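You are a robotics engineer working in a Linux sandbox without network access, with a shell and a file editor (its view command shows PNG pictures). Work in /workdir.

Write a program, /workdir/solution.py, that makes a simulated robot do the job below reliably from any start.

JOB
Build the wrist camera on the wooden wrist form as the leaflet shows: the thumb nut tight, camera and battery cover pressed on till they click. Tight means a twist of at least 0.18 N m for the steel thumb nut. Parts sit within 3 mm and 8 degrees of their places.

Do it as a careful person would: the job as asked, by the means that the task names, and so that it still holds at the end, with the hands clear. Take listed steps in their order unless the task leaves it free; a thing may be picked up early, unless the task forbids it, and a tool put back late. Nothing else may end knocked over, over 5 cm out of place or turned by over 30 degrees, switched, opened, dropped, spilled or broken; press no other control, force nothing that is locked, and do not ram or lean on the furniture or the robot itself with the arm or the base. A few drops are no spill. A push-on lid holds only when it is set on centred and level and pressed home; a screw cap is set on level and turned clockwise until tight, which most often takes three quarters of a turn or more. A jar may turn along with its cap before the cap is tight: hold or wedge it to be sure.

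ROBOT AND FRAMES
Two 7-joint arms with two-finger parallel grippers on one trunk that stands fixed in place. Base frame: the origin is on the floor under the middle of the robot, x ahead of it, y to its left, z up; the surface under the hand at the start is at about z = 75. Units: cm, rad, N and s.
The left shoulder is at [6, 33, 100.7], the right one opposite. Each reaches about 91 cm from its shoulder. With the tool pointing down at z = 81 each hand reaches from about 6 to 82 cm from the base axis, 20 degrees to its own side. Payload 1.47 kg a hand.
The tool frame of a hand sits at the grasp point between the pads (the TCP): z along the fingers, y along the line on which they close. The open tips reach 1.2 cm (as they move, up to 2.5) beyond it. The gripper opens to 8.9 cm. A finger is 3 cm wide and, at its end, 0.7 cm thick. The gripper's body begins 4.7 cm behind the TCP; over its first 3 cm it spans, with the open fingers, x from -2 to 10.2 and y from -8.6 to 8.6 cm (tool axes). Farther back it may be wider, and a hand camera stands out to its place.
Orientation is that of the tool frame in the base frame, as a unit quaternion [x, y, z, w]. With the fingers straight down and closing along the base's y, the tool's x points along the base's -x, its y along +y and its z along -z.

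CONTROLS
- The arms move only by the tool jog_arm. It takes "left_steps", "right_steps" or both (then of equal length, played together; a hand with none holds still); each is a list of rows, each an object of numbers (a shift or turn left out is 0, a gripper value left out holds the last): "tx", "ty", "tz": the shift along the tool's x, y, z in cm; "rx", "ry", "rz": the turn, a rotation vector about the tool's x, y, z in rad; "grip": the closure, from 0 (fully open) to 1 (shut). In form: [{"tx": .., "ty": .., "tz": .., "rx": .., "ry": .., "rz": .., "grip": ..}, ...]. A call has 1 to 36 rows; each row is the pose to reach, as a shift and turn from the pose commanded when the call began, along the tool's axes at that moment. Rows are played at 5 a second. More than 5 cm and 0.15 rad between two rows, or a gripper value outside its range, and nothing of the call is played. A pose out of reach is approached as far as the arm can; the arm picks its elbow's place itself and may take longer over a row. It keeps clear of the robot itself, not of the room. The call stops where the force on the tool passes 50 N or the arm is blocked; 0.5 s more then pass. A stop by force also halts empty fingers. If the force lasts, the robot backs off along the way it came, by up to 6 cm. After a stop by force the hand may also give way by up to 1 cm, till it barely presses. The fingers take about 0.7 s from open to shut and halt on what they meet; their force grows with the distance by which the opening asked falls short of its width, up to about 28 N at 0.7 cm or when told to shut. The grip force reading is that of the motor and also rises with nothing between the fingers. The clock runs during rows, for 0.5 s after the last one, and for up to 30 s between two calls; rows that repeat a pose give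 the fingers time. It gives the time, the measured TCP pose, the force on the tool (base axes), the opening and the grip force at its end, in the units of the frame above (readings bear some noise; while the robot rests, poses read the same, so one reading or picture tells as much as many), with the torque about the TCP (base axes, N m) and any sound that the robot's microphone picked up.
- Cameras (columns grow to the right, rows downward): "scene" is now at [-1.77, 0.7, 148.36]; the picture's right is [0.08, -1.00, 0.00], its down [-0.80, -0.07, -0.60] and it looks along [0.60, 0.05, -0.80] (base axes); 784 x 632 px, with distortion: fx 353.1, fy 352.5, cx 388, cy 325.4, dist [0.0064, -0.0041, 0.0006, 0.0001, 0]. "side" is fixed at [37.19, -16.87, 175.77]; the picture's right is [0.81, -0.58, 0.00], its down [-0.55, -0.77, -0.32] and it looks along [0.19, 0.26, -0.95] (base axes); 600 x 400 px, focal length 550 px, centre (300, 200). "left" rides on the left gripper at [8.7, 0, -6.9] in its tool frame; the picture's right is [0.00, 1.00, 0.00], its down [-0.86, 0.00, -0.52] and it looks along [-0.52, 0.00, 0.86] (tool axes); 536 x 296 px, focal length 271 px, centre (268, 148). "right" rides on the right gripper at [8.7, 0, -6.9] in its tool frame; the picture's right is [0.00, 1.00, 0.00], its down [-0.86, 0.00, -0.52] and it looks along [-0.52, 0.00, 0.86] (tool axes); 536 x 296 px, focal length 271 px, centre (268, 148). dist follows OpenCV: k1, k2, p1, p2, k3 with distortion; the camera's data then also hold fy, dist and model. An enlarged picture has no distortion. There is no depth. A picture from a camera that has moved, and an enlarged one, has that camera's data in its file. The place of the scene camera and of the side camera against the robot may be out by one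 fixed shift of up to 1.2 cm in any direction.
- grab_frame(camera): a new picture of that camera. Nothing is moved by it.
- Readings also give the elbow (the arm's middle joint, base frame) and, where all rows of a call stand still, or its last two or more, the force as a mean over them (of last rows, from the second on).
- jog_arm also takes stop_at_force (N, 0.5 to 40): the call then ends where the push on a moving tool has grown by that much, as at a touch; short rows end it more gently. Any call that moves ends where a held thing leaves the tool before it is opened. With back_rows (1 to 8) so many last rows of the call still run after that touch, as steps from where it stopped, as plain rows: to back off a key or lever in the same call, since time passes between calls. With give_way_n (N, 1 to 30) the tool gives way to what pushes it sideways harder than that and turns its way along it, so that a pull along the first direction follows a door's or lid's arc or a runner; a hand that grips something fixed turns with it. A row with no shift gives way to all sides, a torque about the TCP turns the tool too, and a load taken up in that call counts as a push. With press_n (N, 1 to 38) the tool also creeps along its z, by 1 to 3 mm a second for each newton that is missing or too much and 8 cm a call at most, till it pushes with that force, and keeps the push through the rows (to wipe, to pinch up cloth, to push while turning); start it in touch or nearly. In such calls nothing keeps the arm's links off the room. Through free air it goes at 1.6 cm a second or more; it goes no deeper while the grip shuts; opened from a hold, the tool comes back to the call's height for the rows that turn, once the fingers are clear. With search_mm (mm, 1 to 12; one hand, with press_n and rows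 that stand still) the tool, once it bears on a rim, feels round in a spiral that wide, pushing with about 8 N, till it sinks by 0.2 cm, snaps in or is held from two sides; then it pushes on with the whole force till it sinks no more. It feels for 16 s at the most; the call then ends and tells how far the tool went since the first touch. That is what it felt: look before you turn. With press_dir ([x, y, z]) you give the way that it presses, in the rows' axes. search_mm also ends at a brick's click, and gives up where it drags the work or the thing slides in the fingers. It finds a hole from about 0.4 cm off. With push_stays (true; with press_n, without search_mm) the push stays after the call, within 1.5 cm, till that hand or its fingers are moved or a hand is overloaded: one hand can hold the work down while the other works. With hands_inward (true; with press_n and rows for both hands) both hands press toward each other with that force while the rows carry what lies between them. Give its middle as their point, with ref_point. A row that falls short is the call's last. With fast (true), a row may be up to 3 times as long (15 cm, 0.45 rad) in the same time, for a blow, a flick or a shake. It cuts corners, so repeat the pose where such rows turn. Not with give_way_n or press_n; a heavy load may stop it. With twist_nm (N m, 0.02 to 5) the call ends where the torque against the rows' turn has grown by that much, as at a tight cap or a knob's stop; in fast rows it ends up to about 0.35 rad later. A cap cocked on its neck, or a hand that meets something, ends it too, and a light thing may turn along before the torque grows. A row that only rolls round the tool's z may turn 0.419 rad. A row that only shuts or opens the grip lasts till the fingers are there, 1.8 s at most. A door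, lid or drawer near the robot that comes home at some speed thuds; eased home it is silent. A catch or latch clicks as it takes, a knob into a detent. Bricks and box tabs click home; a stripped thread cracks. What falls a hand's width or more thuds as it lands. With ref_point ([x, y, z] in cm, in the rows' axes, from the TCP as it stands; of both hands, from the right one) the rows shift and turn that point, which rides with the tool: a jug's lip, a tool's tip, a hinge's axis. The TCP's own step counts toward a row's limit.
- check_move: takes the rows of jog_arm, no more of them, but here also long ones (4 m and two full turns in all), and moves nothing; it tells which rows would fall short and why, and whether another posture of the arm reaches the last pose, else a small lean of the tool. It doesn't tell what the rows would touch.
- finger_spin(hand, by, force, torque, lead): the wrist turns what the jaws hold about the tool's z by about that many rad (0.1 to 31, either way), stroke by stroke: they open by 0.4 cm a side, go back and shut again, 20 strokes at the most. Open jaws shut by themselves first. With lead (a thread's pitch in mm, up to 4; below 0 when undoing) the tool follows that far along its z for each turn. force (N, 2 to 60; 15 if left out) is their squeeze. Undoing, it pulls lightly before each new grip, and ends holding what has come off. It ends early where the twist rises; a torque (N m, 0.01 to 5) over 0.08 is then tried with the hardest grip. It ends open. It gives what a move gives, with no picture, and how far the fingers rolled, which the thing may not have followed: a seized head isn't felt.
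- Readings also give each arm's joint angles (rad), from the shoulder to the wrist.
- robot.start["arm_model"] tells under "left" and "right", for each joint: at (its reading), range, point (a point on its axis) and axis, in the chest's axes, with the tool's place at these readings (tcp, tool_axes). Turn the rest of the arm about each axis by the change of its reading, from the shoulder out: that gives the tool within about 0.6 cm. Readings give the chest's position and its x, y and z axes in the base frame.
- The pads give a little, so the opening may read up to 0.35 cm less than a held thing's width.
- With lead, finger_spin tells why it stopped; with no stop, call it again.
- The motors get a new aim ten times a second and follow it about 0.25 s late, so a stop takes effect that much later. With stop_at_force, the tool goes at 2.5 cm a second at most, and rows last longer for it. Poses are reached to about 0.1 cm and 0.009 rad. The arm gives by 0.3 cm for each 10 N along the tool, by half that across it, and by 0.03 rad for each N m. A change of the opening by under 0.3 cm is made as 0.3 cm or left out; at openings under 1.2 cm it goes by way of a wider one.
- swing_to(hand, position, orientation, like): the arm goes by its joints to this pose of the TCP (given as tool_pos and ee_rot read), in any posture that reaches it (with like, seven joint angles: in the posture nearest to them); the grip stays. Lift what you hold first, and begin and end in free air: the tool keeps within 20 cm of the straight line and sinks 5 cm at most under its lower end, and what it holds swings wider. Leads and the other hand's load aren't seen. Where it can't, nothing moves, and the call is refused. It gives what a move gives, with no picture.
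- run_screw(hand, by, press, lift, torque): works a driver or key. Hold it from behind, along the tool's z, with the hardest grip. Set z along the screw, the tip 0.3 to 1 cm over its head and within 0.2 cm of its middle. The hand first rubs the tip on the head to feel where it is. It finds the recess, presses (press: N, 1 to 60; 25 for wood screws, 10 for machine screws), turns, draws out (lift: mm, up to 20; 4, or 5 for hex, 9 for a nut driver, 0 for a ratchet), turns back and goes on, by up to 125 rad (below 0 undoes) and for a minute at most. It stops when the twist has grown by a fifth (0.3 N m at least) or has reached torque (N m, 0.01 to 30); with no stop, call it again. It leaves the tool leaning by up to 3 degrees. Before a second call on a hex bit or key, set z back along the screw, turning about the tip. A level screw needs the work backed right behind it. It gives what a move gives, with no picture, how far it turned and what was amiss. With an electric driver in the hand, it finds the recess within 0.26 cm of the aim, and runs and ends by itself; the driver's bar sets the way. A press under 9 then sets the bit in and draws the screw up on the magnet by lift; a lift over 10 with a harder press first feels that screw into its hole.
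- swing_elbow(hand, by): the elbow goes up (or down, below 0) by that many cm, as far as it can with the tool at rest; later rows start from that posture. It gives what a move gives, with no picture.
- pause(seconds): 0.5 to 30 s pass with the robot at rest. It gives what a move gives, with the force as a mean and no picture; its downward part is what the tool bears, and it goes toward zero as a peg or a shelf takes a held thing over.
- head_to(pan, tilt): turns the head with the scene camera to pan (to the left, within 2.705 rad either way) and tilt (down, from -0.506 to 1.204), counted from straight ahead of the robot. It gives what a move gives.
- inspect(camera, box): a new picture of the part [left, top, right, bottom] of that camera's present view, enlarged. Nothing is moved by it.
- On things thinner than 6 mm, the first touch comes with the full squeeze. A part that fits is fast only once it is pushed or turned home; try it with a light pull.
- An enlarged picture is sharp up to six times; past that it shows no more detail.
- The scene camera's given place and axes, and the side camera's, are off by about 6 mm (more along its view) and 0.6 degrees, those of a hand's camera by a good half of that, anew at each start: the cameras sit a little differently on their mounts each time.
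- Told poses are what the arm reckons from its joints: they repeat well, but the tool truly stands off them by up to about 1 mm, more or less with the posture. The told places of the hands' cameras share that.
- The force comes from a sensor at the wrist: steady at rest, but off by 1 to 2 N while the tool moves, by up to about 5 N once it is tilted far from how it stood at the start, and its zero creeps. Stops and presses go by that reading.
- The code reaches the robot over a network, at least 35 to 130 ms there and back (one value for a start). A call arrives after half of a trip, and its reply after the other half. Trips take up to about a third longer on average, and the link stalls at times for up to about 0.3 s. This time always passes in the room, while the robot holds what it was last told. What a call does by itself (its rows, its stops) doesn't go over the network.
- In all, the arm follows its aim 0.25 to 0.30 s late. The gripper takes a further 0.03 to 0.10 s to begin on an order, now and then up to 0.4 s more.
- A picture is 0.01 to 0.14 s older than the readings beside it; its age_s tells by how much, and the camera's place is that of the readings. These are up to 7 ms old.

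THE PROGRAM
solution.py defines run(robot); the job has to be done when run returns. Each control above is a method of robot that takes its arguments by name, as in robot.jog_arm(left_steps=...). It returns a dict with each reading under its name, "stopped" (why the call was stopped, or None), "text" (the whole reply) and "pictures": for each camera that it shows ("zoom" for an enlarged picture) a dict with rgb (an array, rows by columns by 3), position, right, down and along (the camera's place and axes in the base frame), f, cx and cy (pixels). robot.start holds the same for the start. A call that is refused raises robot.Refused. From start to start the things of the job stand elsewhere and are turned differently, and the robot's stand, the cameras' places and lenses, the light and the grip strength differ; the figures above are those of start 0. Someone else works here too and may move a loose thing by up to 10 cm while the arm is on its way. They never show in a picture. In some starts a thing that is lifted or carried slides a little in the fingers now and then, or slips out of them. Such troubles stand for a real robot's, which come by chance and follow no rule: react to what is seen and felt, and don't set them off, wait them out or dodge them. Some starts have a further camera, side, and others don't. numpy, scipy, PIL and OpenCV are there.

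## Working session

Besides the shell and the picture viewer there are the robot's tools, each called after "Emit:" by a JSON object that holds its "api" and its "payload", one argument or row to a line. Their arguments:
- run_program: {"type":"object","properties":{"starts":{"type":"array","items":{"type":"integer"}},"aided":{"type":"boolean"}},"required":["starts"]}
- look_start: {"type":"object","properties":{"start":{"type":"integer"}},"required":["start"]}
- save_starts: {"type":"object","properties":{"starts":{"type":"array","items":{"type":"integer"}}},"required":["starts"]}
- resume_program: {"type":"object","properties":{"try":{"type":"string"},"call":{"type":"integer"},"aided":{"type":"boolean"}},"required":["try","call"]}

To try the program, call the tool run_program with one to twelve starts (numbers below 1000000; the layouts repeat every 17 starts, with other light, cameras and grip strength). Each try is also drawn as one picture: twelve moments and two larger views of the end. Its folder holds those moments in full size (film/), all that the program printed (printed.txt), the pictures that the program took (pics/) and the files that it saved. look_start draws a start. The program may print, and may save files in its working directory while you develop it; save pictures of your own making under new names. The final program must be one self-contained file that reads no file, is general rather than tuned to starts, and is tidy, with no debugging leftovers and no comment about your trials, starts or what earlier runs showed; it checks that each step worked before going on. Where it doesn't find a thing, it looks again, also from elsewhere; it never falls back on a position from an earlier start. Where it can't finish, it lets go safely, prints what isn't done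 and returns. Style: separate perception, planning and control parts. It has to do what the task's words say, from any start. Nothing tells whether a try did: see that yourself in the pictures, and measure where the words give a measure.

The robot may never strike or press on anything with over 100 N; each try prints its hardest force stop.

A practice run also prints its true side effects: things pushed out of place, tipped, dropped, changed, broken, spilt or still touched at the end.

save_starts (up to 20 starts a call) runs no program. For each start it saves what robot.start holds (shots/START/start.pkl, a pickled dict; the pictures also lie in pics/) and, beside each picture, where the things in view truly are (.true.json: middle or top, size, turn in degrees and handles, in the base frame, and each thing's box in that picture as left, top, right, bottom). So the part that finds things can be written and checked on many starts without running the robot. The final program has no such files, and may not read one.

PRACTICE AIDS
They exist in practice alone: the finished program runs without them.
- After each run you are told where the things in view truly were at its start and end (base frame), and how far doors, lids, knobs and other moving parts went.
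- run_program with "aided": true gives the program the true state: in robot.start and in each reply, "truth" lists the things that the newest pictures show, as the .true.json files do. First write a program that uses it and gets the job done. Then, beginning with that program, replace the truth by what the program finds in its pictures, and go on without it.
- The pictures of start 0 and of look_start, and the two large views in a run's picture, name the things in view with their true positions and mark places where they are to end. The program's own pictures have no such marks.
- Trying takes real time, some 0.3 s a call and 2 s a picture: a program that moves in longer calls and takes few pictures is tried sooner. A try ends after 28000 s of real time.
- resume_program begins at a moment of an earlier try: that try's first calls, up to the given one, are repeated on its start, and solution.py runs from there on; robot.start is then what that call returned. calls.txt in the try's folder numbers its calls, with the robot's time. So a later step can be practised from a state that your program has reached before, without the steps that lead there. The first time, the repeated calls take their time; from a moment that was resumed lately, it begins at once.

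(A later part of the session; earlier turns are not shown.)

```bash
cd /workdir/dev; cat src/40_planning.py src/50_control.py
```

```text
# ======================================================================================
# Planning: poses in, choices out. Nothing here moves the robot.
# ======================================================================================

class Setback(Exception):
    """A step did not work; it may be tried again."""


class Kinematics:
    """One arm's joints, from the robot's own arm model."""

    def __init__(self, start, hand):
        model = start["arm_model"][hand]
        chest = frame(nearest_rotation(np.array(start["chest axes"]).T), start["chest position"])
        self.at = np.array(model["at"])
        self.limits = np.array(model["range"])
        self.points = carry(chest, model["point"])
        self.axes = unit(np.array(model["axis"]) @ chest[:3, :3].T)
        self.tool = chest @ frame(nearest_rotation(np.array(model["tool_axes"]).T), model["tcp"])
        self.shoulder = self.points[0]
        self.side = np.sign(self.shoulder[1])
        self.sense = np.sign(self.axes[0, 2])
        self.strains = {}

    def forward(self, joints):
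        """The tool's pose and the Jacobian of its shift and turn."""
        pose, points, axes = np.eye(4), [], []
        turns = Rotation.from_rotvec(self.axes * (joints - self.at)[:, None]).as_matrix()
        for point, axis, turn in zip(self.points, self.axes, turns):
            points.append(carry(pose, point))
            axes.append(pose[:3, :3] @ axis)
            pose = pose @ frame(turn, point - turn @ point)
        pose = pose @ self.tool
        return pose, np.c_[np.cross(axes, pose[:3, 3] - points), axes].T

    def bearing(self, position):
        return np.arctan2(position[1] - self.shoulder[1], position[0] - self.shoulder[0])

    def roll(self, pose):
        """About the angle of the last joint with the tool pointing down."""
        return wrap(np.pi + self.sense * (self.bearing(pose[:3, 3]) - tool_heading(pose)))

    def turn_between(self, start, end):
        """The tool's turn about the vertical from one pose to the other, the way that the wrist can go."""
        swing = self.bearing(end[:3, 3]) - self.bearing(start[:3, 3])
        return swing - self.sense * (self.roll(end) - self.roll(start))

    def posture(self, pose):
        """Joint angles with the elbow up that reach the pose, or None."""
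        joints = np.array([self.sense * self.bearing(pose[:3, 3]), 0.4, 0.0, 1.6, 0.0, 1.1, self.roll(pose)])
        free = [0, 1, 3, 4, 5, 6]
        scale = np.array([1, 1, 1, 30, 30, 30])
        for _ in range(20):
            reached, jacobian = self.forward(joints)
            turn = Rotation.from_matrix(pose[:3, :3] @ reached[:3, :3].T).as_rotvec()
            error = np.r_[pose[:3, 3] - reached[:3, 3], turn] * scale
            if np.linalg.norm(error) < 0.02:
                return joints
            rows = jacobian[:, free] * scale[:, None]
            step = np.linalg.solve(rows.T @ rows + 0.3 * np.eye(6), rows.T @ error)
            joints[free] += step * min(1.0, 0.5 / np.abs(step).max())
        return None

    def strain(self, pose):
        """How awkward the pose is for the arm: 0 when it is easy, infinite when it is out of reach."""
        key = (pose.round(2) + 0.0).tobytes()
        if key not in self.strains:
            joints, across = self.posture(pose), -self.side * pose[1, 3]
            self.strains[key] = np.inf
            if joints is not None and across < 22:
                room = np.minimum(joints - self.limits[:, 0], self.limits[:, 1] - joints)
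                if joints[3] > 0.62 and room.min() > 0.12:
                    self.strains[key] = (4 * max(0, 1.0 - joints[3]) + 2 * max(0, 0.6 - room.min())
                                         + 0.04 * max(0, across))
        return self.strains[key]

    def reaches(self, pose):
        return self.strain(pose) < np.inf

    def drawn_in(self, pose, least=0.0):
        """The pose, moved toward the shoulder by at least so much and as far as needed to reach it."""
        inward = unit((self.shoulder - pose[:3, 3]) * (1, 1, 0))
        poses = [shift(*inward * distance) @ pose for distance in np.arange(least, least + 14, 1.5)]
        return next((pose for pose in poses if self.reaches(pose)), poses[0])


def between(start, end, turn, length=4.5, angle=0.13):
    """Evenly spaced poses along the straight way to the end; the tool turns by about `turn` about the vertical."""
    rest = Rotation.from_matrix(end[:3, :3] @ (upright(0, 0, 0, turn) @ start)[:3, :3].T).as_rotvec()
    run = end[:3, 3] - start[:3, 3]
    count = int(np.ceil(max(1, np.linalg.norm(run) / length, (abs(turn) + np.linalg.norm(rest)) / angle)))
    return [frame((twist(np.r_[0, 0, 0, rest * share]) @ upright(0, 0, 0, turn * share) @ start)[:3, :3],
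                  start[:3, 3] + run * share) for share in np.arange(1, count + 1) / count]


class Scene:
    """Where the things are known to be, and where those that are missing were last."""

    def __init__(self):
        self.poses = {}
        self.last_places = {}
        self.fitted = []
        self.table = TableMap()

    def take(self, part):
        if part in self.fitted:
            self.fitted.remove(part)
        self.last_places[part] = carry(self.poses.pop(part), part.shape.middle)

    def others(self, *things):
        return [(thing.shape, pose) for thing, pose in self.poses.items() if thing not in things]

    def assembly(self):
        return {thing: self.poses[thing] for thing in (FORM, *self.fitted)}

    def seat(self, part):
        return self.poses[part.base] @ part.seat

    def misfit(self, part, pose):
        """How far the part's middle is from where it belongs, and by what angle it is turned."""
        seat = part.like(self.seat(part), pose)
        return (np.linalg.norm(carry(pose, part.shape.middle) - carry(seat, part.shape.middle)),
                np.linalg.norm(untwist(inverse(seat) @ pose)[3:]))

    def clearance(self, points, *ignored):
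        gaps = [self.table.leaflet_gap(points).min()]
        for shape, pose in self.others(*ignored):
            local = carry(inverse(pose), points)
            near = (np.abs(local - shape.middle) < shape.size / 2 + 3).all(1)
            if near.any():
                gaps.append(shape.gap(local[near]).min())
        return min(gaps)


@dataclass
class Transfer:
    """A hand takes the part with the tool at `grasp` (in the part's frame) and brings it to `target`:
    its seat, or else a free place on the table from which it can be taken better."""
    part: Thing
    hand: str
    grip: Grip
    grasp: np.ndarray
    target: np.ndarray
    onto_seat: bool


class Planner:
    LEANS = (0.0, 0.17, -0.17, 0.34, -0.34, 0.5, -0.5)
    LIFT = 4.0

    def __init__(self, scene, kinematics):
        self.scene, self.kinematics = scene, kinematics
        self.failed = []

    def grasps(self, part, leans):
        for hand, (rank, grip), lean in product(HANDS, enumerate(part.grips), leans):
            tips = grip.tips + PAD_HALF_WIDTH * abs(np.sin(lean))
            for yaw in grip.headings:
                grasp = downward(grip.x, grip.y, tips, yaw) @ twist([0, 0, 0, 0, lean, 0])
                yield 0.4 * rank + 6 * abs(lean), hand, grip, grasp @ shift(z=-tip_depth(grip.width))

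    def effort(self, hand, part, grip, tool, lift):
        """The cost of working with the tool here and up to `lift` higher, with the fingers open round the part."""
        strain = max(self.kinematics[hand].strain(shift(z=height) @ tool) for height in (0, lift))
        if strain == np.inf:
            return strain
        points = carry(shift(z=0.3) @ tool, hand_points(grip.opening))
        gap = self.scene.clearance(points, part)
        if gap < 0.25 or points[:, 2].min() < TABLE + 0.4:
            return np.inf
        against_light = max(0.0, abs(tool_heading(tool)) - 2.0)
        failures = sum(np.allclose(tool, other, atol=0.3) for other in self.failed)
        return strain + 2 * max(0.0, 1.2 - gap) + 0.3 * against_light + 3 * failures

    def pickups(self, part, pose, leans):
        options = [(cost + self.effort(hand, part, grip, pose @ grasp, self.LIFT), hand, grip, grasp)
                   for cost, hand, grip, grasp in self.grasps(part, leans)]
        return sorted((option for option in options if option[0] < np.inf), key=lambda option: option[0])

    def to_seat(self, part, pose, leans):
        """The cheapest transfer straight from the pose to the seat, after its cost."""
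        count = round(FULL_TURN / part.period) if part.period else len(ANY_WAY)
        seats = [self.scene.seat(part) @ upright(0, 0, 0, index * FULL_TURN / count) for index in range(count)]
        best = np.inf, None
        for cost, hand, grip, grasp in self.pickups(part, pose, leans):
            for seat in seats if grip.for_fitting and cost < best[0] else ():
                total = cost + self.effort(hand, part, grip, seat @ grasp, part.entry + 0.8)
                if total < best[0]:
                    best = total, Transfer(part, hand, grip, grasp, seat, True)
        return best

    def free_places(self, part, near):
        """Bare places on the table in front of the robot, the nearest first."""
        places = sorted(product(range(36, 58, 3), range(-21, 22, 3)), key=lambda place: np.hypot(*(place - near[:2])))
        room = max(part.shape.size[:2]) / 2 + 3.0
        for place in places:
            points = np.r_[circle((*place, TABLE + 0.5), room, 24), circle((*place, TABLE + 0.5), room / 2, 12)]
            if self.scene.table.is_bare(place, room) and self.scene.clearance(points, part) > 1.0:
                yield place

    def to_table(self, part, pose, pickups, leans):
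        """The cheapest transfer to a free place from which the part can go to its seat, after its cost."""
        best = np.inf, None
        for place in islice(self.free_places(part, pose[:3, 3]), 0, 12, 3):
            for yaw in np.arange(8) * FULL_TURN / 8:
                target = upright(*place, TABLE, yaw) @ shift(*-part.shape.middle * (1, 1, 0))
                onward = self.to_seat(part, target, leans)[0]
                for cost, hand, grip, grasp in pickups[:8]:
                    total = cost + onward + self.effort(hand, part, grip, target @ grasp, self.LIFT)
                    if total < best[0]:
                        best = total, Transfer(part, hand, grip, grasp, target, False)
            if best[1]:
                break
        return best

    def transfer(self, part):
        """The part's next transfer. It goes onto its seat with an upright tool wherever that can be done."""
        pose = self.scene.poses[part]
        for leans in (self.LEANS[:1], self.LEANS[:1 if part is NUT else 5]):
            cost, direct = self.to_seat(part, pose, leans)
            if cost < 2.5:
                return direct
            detour_cost, detour = self.to_table(part, pose, self.pickups(part, pose, self.LEANS), leans)
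            if direct or detour:
                return direct if cost < detour_cost + 1.5 else detour
        raise Setback(f"no hand can bring the {part.name} to its place")

    def in_place(self, part):
        """A transfer that takes hold of a part that is already on its seat."""
        pose = self.scene.poses[part]
        for _, hand, grip, grasp in self.pickups(part, pose, self.LEANS[:1]):
            if grip.for_fitting:
                return Transfer(part, hand, grip, grasp, pose, True)
        raise Setback(f"no hand can reach the {part.name} on the form")

    def put_aside(self, transfer):
        """The transfer, changed so that it ends on a free place of the table."""
        part, options = transfer.part, []
        for place in islice(self.free_places(part, self.scene.last_places[part]), 0, 12, 3):
            for yaw in np.arange(8) * FULL_TURN / 8:
                target = upright(*place, TABLE, yaw) @ shift(*-part.shape.middle * (1, 1, 0))
                options.append((self.effort(transfer.hand, part, transfer.grip, target @ transfer.grasp, self.LIFT), target))
        cost, target = min(options, key=lambda option: option[0], default=(np.inf, None))
        if cost == np.inf:
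            raise Setback(f"there is no free place for the {part.name}")
        return replace(transfer, target=target, onto_seat=False)

    def stroke(self, hand, grip, angle):
        """The tool's pose on the seated nut from which it can best turn clockwise by the angle."""
        seat, options = self.scene.seat(NUT), []
        for yaw in ANY_WAY:
            poses = [downward(*seat[:2, 3], seat[2, 3] + grip.tips + tip_depth(grip.width), yaw - turn)
                     for turn in np.linspace(0, angle, 7)]
            if abs(self.kinematics[hand].turn_between(poses[0], poses[-1]) + angle) < 0.1:
                options.append((sum(self.effort(hand, NUT, grip, pose, NUT.entry) for pose in poses), poses[0]))
        cost, start = min(options, key=lambda option: option[0])
        if cost == np.inf:
            raise Setback("the hand has no room to turn the nut")
        return start

    def route(self, hand, start, end, points):
        """Poses from start to end that keep the points (in the tool frame) clear: up, across and down."""
        kinematics, routes = self.kinematics[hand], []
        hanging = max(pose[2, 3] - carry(pose, points)[:, 2].min() for pose in (start, end))

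        def gap(pose):
            near_an_end = min(np.abs(untwist(inverse(pose) @ other)) @ (1, 1, 1, 10, 10, 10) for other in (start, end))
            return self.scene.clearance(carry(pose, points)) + max(0.0, 1.5 - near_an_end / 2)

        for higher, inward in product((0, 2.5, 5, 8, 12), (0, 6, 14)):
            height = TABLE + 5.0 + hanging + higher
            above = [kinematics.drawn_in(shift(z=max(0.0, height - pose[2, 3])) @ pose, inward) for pose in (start, end)]
            legs = [(a, b, kinematics.turn_between(a, b)) for a, b in zip([start, *above], [*above, end])]
            routes.append((min(gap(pose) for leg in legs for pose in between(*leg, 1.5, 0.2)), legs))
            if routes[-1][0] > 1.2:
                break
        clearance, legs = max(routes, key=lambda entry: entry[0])
        if clearance < 0.2:
            raise Setback("there is no clear way for the hand")
        return [pose for leg in legs if not np.allclose(*leg[:2]) for pose in between(*leg)]

    def aloft(self, hand, pose):
        """A pose of the upright tool high above the table and well short of the leaflets, near the given one."""
        kinematics = self.kinematics[hand]
        high = downward(*pose[:2, 3], max(pose[2, 3], TABLE + 27), tool_heading(pose))
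        return kinematics.drawn_in(high, max(0.0, np.linalg.norm((high[:3, 3] - kinematics.shoulder)[:2]) - 56))

    def viewpoints(self, hand, point):
        """Tool poses all round the point, near and far, from which the hand's camera has it well in view."""
        kinematics, poses = self.kinematics[hand], []
        for roll, height, slant in ((0.8, 22, 0.25), (2.0, 15, 0.4), (3.3, 20, 0.2), (4.6, 15, 0.4), (5.4, 21, 0.3)):
            yaw = kinematics.bearing(point) + kinematics.side * roll
            pose = downward(*point[:2], TABLE + height, yaw) @ shift(x=(height + 4) * slant - CAMERA_MOUNT[0, 3])
            pose = kinematics.drawn_in(pose)
            if kinematics.reaches(pose) and self.scene.clearance(carry(pose, hand_points(OPENING))) > 2:
                poses.append(pose)
        return poses

    def stations_round(self, place):
        """Hands and their poses from which the surroundings of the place are in view."""
        stations = []
        for hand, roll in product(HANDS, (2.5, 1.3)):
            kinematics = self.kinematics[hand]
            yaw = kinematics.bearing(place) + kinematics.side * (np.pi - roll)
            pose = kinematics.drawn_in(downward(*place[:2], TABLE + 27, yaw) @ shift(x=3.5))
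            if kinematics.reaches(pose) and self.scene.clearance(carry(pose, hand_points(OPENING))) > 2:
                stations.append((np.linalg.norm((place - kinematics.shoulder)[:2]), hand, pose))
        return [station[1:] for station in sorted(stations, key=lambda station: station[0])[:2]]
# ======================================================================================
# Control: one arm's moves, gripper and camera.
# ======================================================================================

class Arm:
    AXES = ("tx", "ty", "tz", "rx", "ry", "rz")

    def __init__(self, robot, hand):
        self.robot, self.hand = robot, hand
        self.kinematics = Kinematics(robot.start, hand)
        self.camera = Camera()
        self.offset = np.zeros(3)
        self.transfer = self.load = self.load_pose = None
        self.parked = self.clicked = False
        self.note(robot.start)

    def note(self, reply):
        self.reply = reply
        rotation = Rotation.from_quat(reply[f"{self.hand}_ee_rot"]).as_matrix()
        self.pose = frame(rotation, reply[f"{self.hand}_tool_pos"] + self.offset)
        self.opening = reply[f"{self.hand}_width"]
        self.twist = reply[f"{self.hand}_ft_torque"][2]
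        self.clicked |= any(sound in str(reply.get("heard")) for sound in ("snap", "click"))

    def call(self, control, **arguments):
        """Use one of the robot's controls. Returns why it stopped early, or None."""
        self.parked = False
        try:
            self.note(getattr(self.robot, control)(**arguments))
        except self.robot.Refused as refusal:
            raise Setback(f"the robot refused a move ({refusal})") from refusal
        stopped = self.reply["stopped"]
        if self.load and (self.opening < 0.08 or "left the tool" in (stopped or "")):
            part, self.load = self.load, None
            raise Setback(f"the {part.name} slipped out of the fingers")
        return stopped

    def outline(self):
        """Points of the hand and of what it holds, in the tool frame."""
        points = hand_points(round(self.opening, 1))
        return np.r_[points, carry(self.load_pose, self.load.shape.points)] if self.load else points

    def jog(self, poses, opening=None, per_call=20, **options):
        for first in range(0, len(poses), per_call):
            back = inverse(self.pose)
            rows = [dict(zip(self.AXES, untwist(back @ pose).tolist())) for pose in poses[first:first + per_call]]
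            if opening is not None:
                rows[0]["grip"] = 1 - opening / OPENING
            stopped = self.call("jog_arm", **{f"{self.hand}_steps": rows}, **options)
            if stopped:
                return stopped
        return None

    def follow(self, poses, opening=None):
        """Go through the poses in free air."""
        stopped = self.jog(poses, opening)
        if stopped:
            raise Setback(f"the {self.hand} arm was {stopped}")

    def move(self, target, step=2.0):
        """Go straight to a pose close by, in rows of this length."""
        self.follow(between(self.pose, target, 0.0, step, 0.1))

    def rise(self, height, step=1.0):
        self.move(self.kinematics.drawn_in(shift(z=height) @ self.pose), step)

    def lower(self, target, step, force):
        """Go down to the pose till the hand bears on something; tells whether it did. A small sideways error
        is mostly the arm's scatter, so only half of it is made up for."""
        aside = (self.pose[:3, 3] - target[:3, 3]) * (1, 1, 0)
        start = frame(target[:3, :3], self.pose[:3, 3] - aside * (0.5 if np.linalg.norm(aside) < 0.12 else 1.0))
        end = shift(z=target[2, 3] - start[2, 3]) @ start
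        return bool(self.jog(between(start, end, 0.0, step), stop_at_force=force))

    def press(self, force, seconds=2.4):
        down = self.pose[:3, :3].T @ -UP
        self.jog([self.pose] * round(seconds * 5), press_n=force, press_dir=down.tolist())

    def open_to(self, opening):
        self.jog([self.pose], opening)

    def swing(self, pose):
        """Go to the pose by the joints, and end with the elbow up."""
        stopped = self.call("swing_to", hand=self.hand, position=pose[:3, 3].tolist(),
                            orientation=Rotation.from_matrix(pose[:3, :3]).as_quat().tolist(),
                            like=self.kinematics.posture(pose).tolist())
        if stopped:
            raise Setback(f"the {self.hand} arm was {stopped}")

    def roll(self, target, **options):
        """Turn the upright tool about its own axis to the target; tells whether something stopped it."""
        turn = self.kinematics.turn_between(self.pose, target)
        return bool(self.jog(between(self.pose, target, turn, angle=0.31), per_call=9, **options))

    def wring(self, step, count, torque):
        """Roll on in small steps, clockwise if above 0, till the twist at rest has reached the torque."""
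        for _ in range(count):
            self.call("jog_arm", **{f"{self.hand}_steps": [{"rz": step}]})
            if (self.twist - torque) * step > 0:
                return True
        return False

    def spin_tight(self, torque):
        """Let the robot tighten what the fingers are round with its hardest grip; tells whether it did."""
        stopped = self.call("finger_spin", hand=self.hand, by=2.0, force=30, torque=torque)
        return "rose to the torque" in (stopped or "")

    def view(self, picture):
        """The picture as a view. The camera's told place gives the tool's pose more finely than its reading."""
        view = View(picture, self.camera, self.opening)
        self.offset = view.tool[:3, 3] - self.reply[f"{self.hand}_tool_pos"]
        self.pose = view.tool
        return view

    def look(self):
        return self.view(self.robot.grab_frame(camera=self.hand)["pictures"][self.hand])

    def zoom(self, points, margin):
        """An enlarged view of the points and of so many cm around them."""
        wide = self.robot.start["pictures"][self.hand]
        size = np.array(wide["rgb"].shape[1::-1])
        local = carry(inverse(self.pose @ CAMERA_MOUNT @ self.camera.correction), points)
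        depths = local[:, 2:].clip(3)
        pixels = (wide["cx"], wide["cy"]) + wide["f"] * local[:, :2] / depths
        border = wide["f"] * margin / depths
        low, high = (pixels - border).min(0).clip(0, size), (pixels + border).max(0).clip(0, size)
        half = np.clip(np.max((high - low) / size), 0.2, 1.0) * size / 2
        middle = np.clip((low + high) / 2, half, size - half)
        box = np.r_[middle - half, middle + half].round().astype(int).tolist()
        return self.view(self.robot.inspect(camera=self.hand, box=box)["pictures"]["zoom"])

    def look_at(self, thing, pose, margin=0.8):
        view = self.zoom(carry(pose, thing.shape.corners), margin)
        if self.load not in (None, thing):
            view.blockers.append((self.load.shape, view.tool @ self.load_pose))
        return view
```

```bash
cd /workdir/dev; cat src/60_job.py; cat trace.py sm.sh lg.py
```

```text
# ======================================================================================
# The job
# ======================================================================================

STATIONS = [(hand, downward(*place)) for hand, *place in (
    ("left", 58, 17, 105, 0.25), ("left", 33, 17, 108, 0.1), ("right", 58, -17, 105, -0.25),
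    ("right", 33, -17, 108, -0.1), ("right", 48, -4, 104, -1.2), ("right", 52, -28, 103, 1.4),
    ("left", 48, 4, 104, 1.2), ("left", 52, 28, 103, -1.4), ("left", 58, 0, 101, 2.8),
    ("left", 24, 12, 108, 0.0), ("right", 24, -12, 108, 0.0))]
NUDGES = ((0, 0, 0), (0, 0, 0), (0, 0, 0.035), (0, 0, -0.035), (0.1, 0, 0), (-0.1, 0, 0), (0, 0.1, 0), (0, -0.1, 0))
STROKE = 2.4
TIGHT = 0.28


class Job:
    def __init__(self, robot):
        self.arms = {hand: Arm(robot, hand) for hand in HANDS}
        self.scene = Scene()
        self.planner = Planner(self.scene, {hand: arm.kinematics for hand, arm in self.arms.items()})
        self.done = []

    # ---- getting about ----

    def travel(self, arm, target, opening=None):
        arm.follow(self.planner.route(arm.hand, arm.pose, target, arm.outline()), opening)

    def fly(self, arm, target):
        """Take the empty hand to a pose aloft."""
        high = self.planner.aloft(arm.hand, arm.pose)
        if np.linalg.norm(high[:3, 3] - arm.pose[:3, 3]) > 2:
            self.travel(arm, high)
        arm.swing(target)

    def park(self, *arms):
        for arm in arms:
            if not arm.parked:
                side = arm.kinematics.side
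                self.fly(arm, downward(30, 38 * side, TABLE + 30, 1.3 * side))
                arm.parked = True

    def send(self, arm, target, opening):
        """Take the empty hand to any pose, with the other one out of its way."""
        self.park(*(other for other in self.arms.values() if other is not arm))
        self.fly(arm, self.planner.aloft(arm.hand, target))
        self.travel(arm, target, opening)

    # ---- finding things ----

    def sight(self, arm, wanted, sightings):
        """Add what the hand's camera shows of the wanted things to the sightings."""
        scene, view = self.scene, arm.look()
        scene.table.add(view)
        middle = scene.poses[FORM][:2, 3] if FORM in scene.poses else view.tool[:2, 3]
        groups = scene.table.candidates(view, [thing for thing in wanted if thing not in assign(sightings, 0.72)])
        for group in sorted(groups, key=lambda group: np.linalg.norm(group[0][1] - middle)):
            sure = assign(sightings, 0.72)
            known, place = {**scene.poses, **sure}, np.r_[group[0][1], TABLE + 2]
            group = [(thing, spot) for thing, spot in group if thing not in sure]
            if not group or any(np.linalg.norm(carry(pose, thing.spot[:3])[:2] - place[:2]) < 2.5
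                                for thing, pose in known.items()):
                continue
            close = arm.zoom(place[None], max(thing.shape.radius for thing, _ in group) + 2)
            others = [(thing.shape, pose) for thing, pose in known.items()]
            for thing, spot in group:
                rating, pose = recognise(thing, spot, close, 0.8 * thing.spot[3] + 0.5, others)
                if pose is not None:
                    pose, settled = right_way_round(thing, pose, close, others)
                    sightings.append((rating if settled else min(rating, 0.55), thing, pose))

    def search(self, wanted, stations, at_least=1):
        """Look from one station after another till the wanted things are found."""
        sightings = []
        for count, (hand, pose) in enumerate(stations, 1):
            arm = self.arms[hand]
            self.send(arm, arm.kinematics.drawn_in(pose), OPENING)
            self.sight(arm, wanted, sightings)
            if count >= at_least and len(assign(sightings, 0.72 if count < 2 else 0.62)) == len(wanted):
                break
        self.scene.poses.update(assign(sightings, CONVINCING))

    def find(self, thing):
        """Look for a thing whose place is not known, first where it was last."""
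        place = self.scene.last_places.get(thing)
        self.search([thing], ([] if place is None else self.planner.stations_round(place)) + STATIONS)
        if thing not in self.scene.poses:
            raise Setback(f"the {thing.name} is nowhere to be seen")

    def learn_table(self, arm):
        """Let the hand's camera learn how it shows the table's colour."""
        self.send(arm, downward(42, 15 * arm.kinematics.side, TABLE + 30, 0), OPENING)
        arm.camera.learn_table(arm.look())

    def calibrate_camera(self, arm):
        """Let the hand's camera learn from the wrist form how it sits on its mount."""
        if FORM not in self.scene.poses:
            self.find(FORM)
        form, views = self.scene.poses[FORM], []
        for pose in self.planner.viewpoints(arm.hand, carry(form, FORM.spot[:3])):
            (self.travel if views else self.send)(arm, pose, OPENING)
            views.append(arm.look_at(FORM, form, 2.0))
        fit = calibrate(arm.camera, FORM, form, views)
        if fit.support < 0.55:
            arm.camera.correction = np.eye(4)
            self.scene.take(FORM)
            raise Setback("the wrist form does not look as expected")
        arm.camera.calibrated = True
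        self.scene.poses[FORM] = fit.pose

    def measure(self, views):
        """Note where this hand sees the form and the parts on it."""
        assembly = self.scene.assembly()
        fits = fit_assembly(assembly, views, self.scene.others(*assembly))
        if fits[FORM].support < 0.35:
            raise Setback("the work on the form does not look as expected")
        self.scene.poses.update({thing: fit.pose for thing, fit in fits.items()})

    def locate(self, arm, part):
        """Look closely at a part that is about to be taken, and note its pose."""
        scene = self.scene
        expected, others = scene.poses[part], scene.others(part)
        view = arm.look_at(part, expected, 2.0)
        if part in scene.fitted:
            return self.measure([view])
        rating, pose = recognise(part, carry(expected, part.spot[:3]), view, 1.5, others)
        if rating < CONVINCING:
            scene.take(part)
            raise Setback(f"the {part.name} is no longer where it was")
        if part is BODY and abs(wrap(heading(pose) - heading(expected))) > np.pi / 2:
            pose = pose @ upright(0, 0, 0, np.pi)
        scene.poses[part] = right_way_round(part, part.like(pose, expected), view, others)[0]
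        change = untwist(inverse(expected) @ scene.poses[part])
        if np.linalg.norm(change[:2]) > 0.8 or abs(change[5]) > 0.15:
            raise Setback(f"the {part.name} has moved")

    # ---- taking and leaving a part ----

    def grasp(self, arm, transfer):
        part, grip, scene = transfer.part, transfer.grip, self.scene

        def tool(height):
            return shift(z=height) @ scene.poses[part] @ transfer.grasp

        clear = part.shape.size[2] - grip.tips + 0.8
        self.send(arm, arm.kinematics.drawn_in(tool(clear + 4)), grip.opening)
        self.locate(arm, part)
        arm.move(tool(clear))
        self.locate(arm, part)
        arm.transfer = transfer
        if arm.lower(tool(0), 0.25, 6) and arm.pose[2, 3] > tool(0.25)[2, 3]:
            self.planner.failed.append(tool(0))
            raise Setback(f"the fingers met something on their way to the {part.name}")
        arm.open_to(0.0)
        view = arm.look_at(part, scene.poses[part])
        fit = fit_pose(part.shape, scene.poses[part], [view], scene.others(part))
        if abs(arm.opening - grip.width + 0.1) > 0.35 or fit.support < 0.4:
            self.planner.failed.append(tool(0))
            raise Setback(f"the fingers did not close on the {part.name}")
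        scene.poses[part] = fit.pose

    def lift(self, arm):
        part = arm.transfer.part
        height = part.entry + 0.8 if part in self.scene.fitted else 2.0
        arm.look()
        arm.load, arm.load_pose = part, inverse(arm.pose) @ self.scene.poses[part]
        self.scene.take(part)
        arm.rise(height, 0.5)

    def check_load(self, arm):
        """Note how the part sits in the fingers now."""
        view = arm.look_at(arm.load, arm.pose @ arm.load_pose, 1.2)
        fit = fit_held(arm.load.shape, view.tool @ arm.load_pose, view)
        arm.load_pose = inverse(view.tool) @ fit.pose

    def rest_load(self, arm):
        self.scene.poses[arm.load] = arm.pose @ arm.load_pose
        arm.load = None

    def withdraw(self, arm):
        """Open the fingers and take them up off the part."""
        transfer, arm.transfer = arm.transfer, None
        arm.open_to(transfer.grip.opening)
        arm.rise(transfer.part.shape.size[2] - transfer.grip.tips + 1.0, 0.7)

    def set_down(self, arm, transfer):
        part = transfer.part
        self.travel(arm, shift(z=2.5) @ transfer.target @ inverse(arm.load_pose))
        self.check_load(arm)
        arm.lower(shift(z=-0.8) @ transfer.target @ inverse(arm.load_pose), 0.15, 4)
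        self.check_load(arm)
        if (arm.pose @ arm.load_pose)[2, 3] > transfer.target[2, 3] + 0.3:
            self.scene.table.mark_taken(carry(transfer.target, part.shape.middle))
            raise Setback(f"the place chosen for the {part.name} is not free")
        self.rest_load(arm)
        self.withdraw(arm)

    # ---- fitting a part ----

    def insert(self, arm, transfer):
        """Bring the held part onto its seat."""
        part, scene = transfer.part, self.scene

        def tool(height, x=0.0, y=0.0, yaw=0.0):
            return part.like(scene.seat(part), transfer.target) @ upright(x, y, height, yaw) @ inverse(arm.load_pose)

        views = []
        aside = [arm.kinematics.drawn_in(tool(part.entry + 2.5) @ shift(y=y)) for y in both(6.0)]
        aside = [pose for pose in aside if scene.clearance(carry(pose, arm.outline())) > 1.0]
        aside.sort(key=lambda pose: np.linalg.norm(pose[:3, 3] - arm.pose[:3, 3]))
        for pose in aside + [arm.kinematics.drawn_in(tool(part.entry + 2.5))]:
            self.travel(arm, pose)
            self.check_load(arm)
            views.append(arm.look_at(part.base, scene.poses[part.base], 1.5))
        self.measure(views)
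        arm.move(tool(part.entry + 1.3), 0.7)
        arm.look()
        arm.lower(tool(part.entry + 0.7), 0.2, 5)
        self.check_load(arm)
        for nudge in NUDGES:
            arm.lower(tool(-0.3, *nudge), 0.12, 5)
            self.check_load(arm)
            if arm.pose[2, 3] < tool(part.rest + 0.2)[2, 3]:
                self.rest_load(arm)
                scene.fitted.append(part)
                return
            arm.rise(0.6, 0.3)
            self.check_load(arm)
        raise Setback(f"the {part.name} will not go down onto its seat")

    def screw_down(self, arm):
        """Turn the nut down the stud, stroke by stroke, till it is tight."""
        scene, grip = self.scene, arm.transfer.grip
        start, seat = self.planner.stroke(arm.hand, grip, STROKE), scene.seat(NUT)

        def tool(turn):
            height = scene.poses[NUT][2, 3] - seat[2, 3] - THREAD_LEAD * turn
            return shift(z=max(0.0, height)) @ start @ upright(0, 0, 0, turn)

        def take_new_grip():
            arm.open_to(grip.opening)
            arm.move(frame(downward(0, 0, 0, tool_heading(arm.pose))[:3, :3], tool(0)[:3, 3]))
            arm.roll(tool(0))
            idle = arm.twist
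            arm.open_to(0.0)
            if abs(arm.opening - grip.width) > 0.3:
                scene.take(NUT)
                raise Setback("the nut is not on the stud")
            return idle

        for _ in range(24):
            take_new_grip()
            snug = arm.roll(tool(STROKE), twist_nm=0.08)
            turned = wrap(tool_heading(start) - tool_heading(arm.pose))
            scene.poses[NUT] = shift(z=-THREAD_LEAD * turned) @ scene.poses[NUT]
            if snug and scene.poses[NUT][2, 3] < seat[2, 3] + 0.25:
                idle = take_new_grip()
                if arm.wring(0.05, 40, idle + TIGHT):
                    # The turning has dragged the parts round within their play; a light twist sets them straight.
                    arm.wring(-0.015, 8, idle - 0.06)
                    return
                if arm.spin_tight(TIGHT):
                    return
        raise Setback("the nut does not get tight")

    def press_home(self, arm):
        for force in (25, 34):
            if not arm.clicked:
                arm.press(force)
        if not arm.clicked:
            self.lift(arm)
            raise Setback(f"the {arm.load.name} did not click")

    def inspect(self, arm, transfer):
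        """Look at the part from two sides to see that it sits on its seat."""
        part, scene, views = transfer.part, self.scene, []
        scene.poses[part] = scene.seat(part)
        for y in both(4.0):
            pose = shift(z=part.shape.size[2] + 2.5) @ transfer.target @ transfer.grasp @ shift(y=y)
            self.travel(arm, arm.kinematics.drawn_in(pose), OPENING)
            views.append(arm.look_at(part, scene.poses[part], 1.5))
        self.measure(views)
        fit = fit_pose(part.shape, scene.poses[part], views, scene.others(part), ANYHOW)
        distance, angle = scene.misfit(part, fit.pose)
        if fit.support < 0.4 or distance > 0.3 or angle > 0.12:
            raise Setback(f"the {part.name} does not sit on its seat")

    def build(self, part):
        scene = self.scene
        while part not in self.done:
            if part not in scene.poses:
                self.find(part)
            transfer = self.planner.in_place(part) if part in scene.fitted else self.planner.transfer(part)
            arm = self.arms[transfer.hand]
            self.grasp(arm, transfer)
            if not transfer.onto_seat:
                self.lift(arm)
                self.set_down(arm, transfer)
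                continue
            arm.clicked = False
            if part not in scene.fitted:
                self.lift(arm)
                self.insert(arm, transfer)
            if part is NUT:
                self.screw_down(arm)
            if part in (BODY, COVER):
                self.press_home(arm)
            self.withdraw(arm)
            self.inspect(arm, transfer)
            self.done.append(part)

    # ---- the whole ----

    def let_go(self, arm):
        """After a setback, put down what the hand holds and take it clear."""
        if arm.load:
            arm.rise(arm.load.entry + 1.0, 0.5)
            self.set_down(arm, self.planner.put_aside(arm.transfer))
        elif arm.transfer:
            part = arm.transfer.part
            if part not in self.scene.poses:
                self.scene.last_places[part] = arm.pose[:3, 3]
            self.withdraw(arm)

    def persist(self, tries, step, *arguments):
        """Take the step; after a setback, free the hands and take it again."""
        for remaining in reversed(range(tries)):
            try:
                for arm in self.arms.values():
                    self.let_go(arm)
                return step(*arguments)
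            except Setback as setback:
                if not remaining:
                    raise
                print(f"Setback: {setback}.")

    def work(self):
        self.persist(3, self.park, *self.arms.values())
        for step, arm in product((self.learn_table, self.calibrate_camera), self.arms.values()):
            self.persist(3, step, arm)
        self.persist(3, self.search, PARTS, STATIONS, 4)
        for part in PARTS:
            self.persist(10, self.build, part)

    def finish(self):
        self.persist(5, self.park, *self.arms.values())


def run(robot):
    job = Job(robot)
    for stage in (job.work, job.finish):
        try:
            stage()
        except Setback as setback:
            print(f"Giving up: {setback}.")
    missing = [part.name for part in PARTS if part not in job.done]
    print("Not fitted: " + ", ".join(missing) + "." if missing else "The wrist camera is built.")


# ---------------- dev trace ----------------
import time as _time, pickle as _pickle, traceback as _tb
np.set_printoptions(precision=3,suppress=True,linewidth=200)
_LOG=open('log.txt','w'); _T0=_time.time(); _TRUTH={}; _IMS=[]; _STATE={'t':0,'n':0}
def _log(*a):
    _LOG.write(f"[{_STATE['n']:4d} {_STATE['t']:6.1f}] "+' '.join(str(x) for x in a)+'\n'); _LOG.flush()
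_TN={'marker block':MARKER,'camera battery':BATTERY,'battery cover':COVER,'steel thumb nut':NUT,'wrist cuff':CUFF,'camera bracket':BRACKET,'camera body':BODY}
def _ps(T): return f"({T[0,3]:.2f},{T[1,3]:.2f},{T[2,3]:.2f} yaw{np.degrees(heading(T)):.1f} tilt{np.degrees(tilt(T)):.1f})"
def _tr(th):
    t=_TRUTH.get(th)
    return '' if t is None else f" truth c{t['centre']} yaw{t['yaw']} tilt{t['tilt']} z{t['foot_top_z']}"
def _ov(view,items,label,others=()):
    im=view.rgb.copy()
    for k,(sh,T) in enumerate(items):
        _,px,_,_=visible_edges(view,sh,T,others)
        for u in px: cv2.circle(im,(int(round(u[0]*4)),int(round(u[1]*4))),2,[(0,255,0),(255,0,255),(0,255,255)][k%3],-1,shift=2)
    cv2.putText(im,f"{_STATE['n']} {label}",(4,14),0,.45,(255,255,0),1)
    cv2.imwrite(f"ov_{len(_IMS):03d}.jpg",im[...,::-1],[1,90]); _IMS.append(label)
    return len(_IMS)-1
class _Robot:
    def __init__(s,r): s._r=r; s.start=r.start; s.Refused=r.Refused
    def __getattr__(s,name):
        f=getattr(s._r,name)
        def g(**k):
            r=f(**k); _STATE['n']+=1; _STATE['t']=r.get('t',_STATE['t'])
            for t in r.get('truth') or []:
                if t['name'] in _TN: _TRUTH[_TN[t['name']]]=t
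            if name not in('grab_frame','inspect'):
                h=k.get('hand') or ('left' if 'left_steps' in k else 'right')
                rows=k.get(h+'_steps'); opts={a:b for a,b in k.items() if not a.endswith('steps') and a not in('hand','like','position','orientation')}
                extra=[l for l in r['text'].split('\n') if l and not l.startswith(('t:','left_','right_','chest','head ','left joints','right joints'))]
                if opts or extra or r['stopped'] or VERBOSE:
                    _log('  ',name,h,len(rows) if rows else '',opts,'->',r[h+'_tool_pos'],'w',r[h+'_width'],'F',r[h+'_force'],'M',r[h+'_ft_torque'],'q',np.round(r[h+'_joint angles'],2) if VERBOSE else '',extra,'STOP' if r['stopped'] else '')
            return r
        return g
VERBOSE=True
def _wrap(cls,name,after=None,before=None):
    f=getattr(cls,name)
    def g(self,*a,**k):
        if before: before(self,*a,**k)
        try: r=f(self,*a,**k)
        except Setback as e:
            
            if not hasattr(e,'_l'): e._l=1; _log('SETBACK in',name,e)
            raise
        if after: after(self,r,*a,**k)
        return r
    setattr(cls,name,g)
_wrap(Job,'search',lambda s,r,w,*a,**k:[_log('found',t.name,_ps(s.scene.poses[t]) if t in s.scene.poses else None,_tr(t)) for t in w],lambda s,w,*a,**k:_log('search',[t.name for t in w],f'real {_time.time()-_T0:.0f}'))
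_wrap(Job,'sight',lambda s,r,arm,w,S:_log('sightings',[(t.name.split()[-1],round(float(a),2),p[:2,3].round().tolist()) for a,t,p in S if a>.45],len(S)))
_wrap(Job,'grasp',None,lambda s,arm,t:_log('PICK',t.part.name,t.hand,t.part.grips.index(t.grip),'seat' if t.onto_seat else 'relay',_ps(t.target),f'real {_time.time()-_T0:.0f}'))
_wrap(Job,'locate',lambda s,r,arm,p:_log('locate',p.name,_ps(s.scene.poses[p]),_tr(p)))
_wrap(Job,'insert',lambda s,r,arm,t:_log('insert height',round(s.scene.poses[t.part][2,3]-s.scene.seat(t.part)[2,3],2),_tr(t.part)))
_wrap(Job,'build'); _wrap(Job,'let_go'); _wrap(Job,'calibrate_camera')
_wrap(Scene,'misfit',lambda s,r,p,T:_log('misfit',p.name,np.round(r,3)))
_DUMP=[]
def _vd(v): return dict(rgb=cv2.imencode('.png',v.rgb)[1],f=v.focal,c=v.centre,told=v.told,corr=v.camera.correction,tc=v.camera.table_colour,op=v._op,load=[(_nm(sh),T) for sh,T in v.blockers[1:]])
_vi=View.__init__
def _vinit(s,p,c,o): _vi(s,p,c,o); s._op=o
View.__init__=_vinit
def _nm(shape): return next((t.name for t in (FORM,*PARTS) if t.shape is shape),'?')
def _dump(kind,views,**k):
    with open('dump.pkl','ab') as f: _pickle.dump(dict(kind=kind,n=_STATE['n'],views=[_vd(v) for v in views],truth={t.name:v for t,v in _TRUTH.items()},**k),f)
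_fit=fit_pose
def fit_pose(shape,guess,views,others=(),*a,**k):
    r=_fit(shape,guess,views,others,*a,**k)
    import sys
    who=sys._getframe(1).f_code.co_name
    if who not in('recognise','fit_held','fit_assembly','<listcomp>','<genexpr>'):
        th=next((t for t in (FORM,*PARTS) if t.shape is shape),None); nm=th.name if th else '?'
        i=_ov(views[-1],[(shape,r.pose)],f'{who} {nm} {r.support:.2f}',others)
        _log(f'fit[{who}] ov{i}',nm,_ps(r.pose),f'sup {r.support:.2f} seen {r.seen:.2f} moved',untwist(inverse(guess)@r.pose),_tr(th))
        _dump(who,views,name=nm,pose=r.pose,others=[(_nm(sh),T) for sh,T in others])
    return r
_fh=fit_held
def fit_held(shape,guess,view,*a,**k):
    r=_fh(shape,guess,view,*a,**k); th=next(t for t in PARTS if t.shape is shape)
    i=_ov(view,[(shape,r.pose)],f'held {th.name} {r.support:.2f}'); b=inverse(view.tool)
    d=np.r_[carry(b@r.pose,shape.middle)-carry(b@guess,shape.middle),untwist(b@r.pose@inverse(b@guess))[3:]]
    _log(f'held ov{i}',th.name,_ps(r.pose),f'sup {r.support:.2f} slid',d,'SLID' if np.abs(d*[1,1,1,3,3,3]).max()>.12 else '',_tr(th))
    _dump('held',[view],name=th.name,guess=guess,pose=r.pose); return r
_fa=fit_assembly
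def fit_assembly(poses,views,others):
    r=_fa(poses,views,others); allp=[(t.shape,f.pose) for t,f in r.items()]
    i=[_ov(v,allp,'assembly',allp+list(others)) for v in views]; F=inverse(r[FORM].pose)
    _log(f'assembly ov{i}',_ps(r[FORM].pose),f'{r[FORM].support:.2f}',' | '.join(f"{t.name.split()[-1]} {(F@f.pose)[:2,3]} {np.degrees(heading(F@f.pose)):.1f} s{f.support:.2f}/{f.seen:.1f}" for t,f in r.items() if t is not FORM))
    _dump('assembly',views,poses={t.name:f.pose for t,f in r.items()},guess={t.name:p for t,p in poses.items()},others=[(_nm(sh),T) for sh,T in others]); return r
_cal=calibrate
def calibrate(camera,shape,pose,views):
    r=_cal(camera,shape,pose,views)
    _dump('cal',views,pose=r.pose)
    _log('calibrate',_ps(r.pose),f'sup {r.support:.2f}',untwist(camera.correction)); return r
_run=run
def run(robot):
    try: _run(_Robot(robot))
    except Exception: _log(_tb.format_exc()); print('CRASH',_tb.format_exc()[-200:])
    _log('end',f'real {_time.time()-_T0:.0f}',' | '.join(t.name.split()[-1]+_tr(t) for t in PARTS))
#!/bin/bash
# sm.sh RUN... : compact summary
for r in "$@"; do echo "== $r"; grep -h "SETBACK\|SLID\|insert height\|misfit\|end real\|calibrate\|Traceback" ../runs/$r/log.txt | sed -E 's/ truth c.*//; s/^\[ *([0-9]+) +[0-9.]+\]/\1/; s/\([^)]*\) sup/sup/' | cut -c1-120 | paste -sd';' ; done
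import sys,re
# lg.py run first last [all]
a,b=int(sys.argv[2]),int(sys.argv[3]); al=len(sys.argv)>4
for l in open(f'/workdir/runs/{sys.argv[1]}/log.txt'):
    m=re.match(r'\[\s*(\d+)',l)
    if m and not a<=int(m.group(1))<=b: continue
    l=re.sub(r'"\w+ joints allow[^"]*"(: \[[^\]]*\])?,? ?','',l.rstrip()); l=re.sub(r"'\w+_mean force': \[[^\]]*\],? ?",'',l)
    l=l.replace(' [] ',' ').replace('{} ','')
    l=re.sub(r'; the commanded pose[^\'"]*','',l)
    if not al:
        if re.search(r'(jog_arm|swing_to) \w+ \d* ->',l) and 'STOP' not in l: continue
        l=re.sub(r' q \[[^\]]*\]','',l)
    print(l[:int(__import__('os').environ.get('W',330))])
```

```bash
cd /workdir/dev; ./sm.sh 020_start9; grep -n "PICK" ../runs/020_start9/log.txt | cut -c1-150
```

```text
== 020_start9
29 calibrate sup 0.76 [-0.288 -0.382  0.249 -0.007  0.006 -0.015];42 calibrate sup 0.83 [-0.167  0.081  0.571  0.004 -0.006 -0.003];106 insert height 0.02 ;112 misfit wrist cuff [0.048 0.016];126 held ov43 camera bracket sup 0.77 slid [ 0.001  0.008  0.407  0.004  0.004 -0.003] SLID ;141 insert height 0.0 ;147 misfit camera bracket [0.11  0.005];175 insert height -0.04 ;181 misfit marker block [0.052 0.055];186 SETBACK in locate the thumb nut has moved;198 SETBACK in build the thumb nut slipped out of the fingers;233 insert height 0.06 ;353 SETBACK in build the nut does not get tight;355 SETBACK in build no hand can reach the thumb nut on the form;355 SETBACK in build no hand can reach the thumb nut on the form;355 SETBACK in build no hand can reach the thumb nut on the form;355 SETBACK in build no hand can reach the thumb nut on the form;355 SETBACK in build no hand can reach the thumb nut on the form;355 SETBACK in build no hand can reach the thumb nut on the form;355 SETBACK in build no hand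 can reach the thumb nut on the form;357 end real 361 cuff
56:[  79  110.4] PICK wrist cuff left 0 seat (58.62,1.99,77.19 yaw90.1 tilt0.0) real 105
113:[ 112  150.2] PICK camera bracket left 0 seat (58.70,1.86,81.23 yaw-89.1 tilt0.0) real 130
172:[ 147  200.2] PICK marker block left 0 seat (58.53,1.91,81.70 yaw90.9 tilt0.0) real 167
230:[ 181  241.9] PICK thumb nut right 0 relay (57.00,15.00,75.00 yaw-90.0 tilt0.0) real 199
236:[ 186  255.8] PICK thumb nut right 0 relay (57.00,15.00,75.00 yaw-90.0 tilt0.0) real 206
257:[ 206  286.8] PICK thumb nut right 0 seat (58.61,1.96,84.83 yaw150.4 tilt0.0) real 218
```

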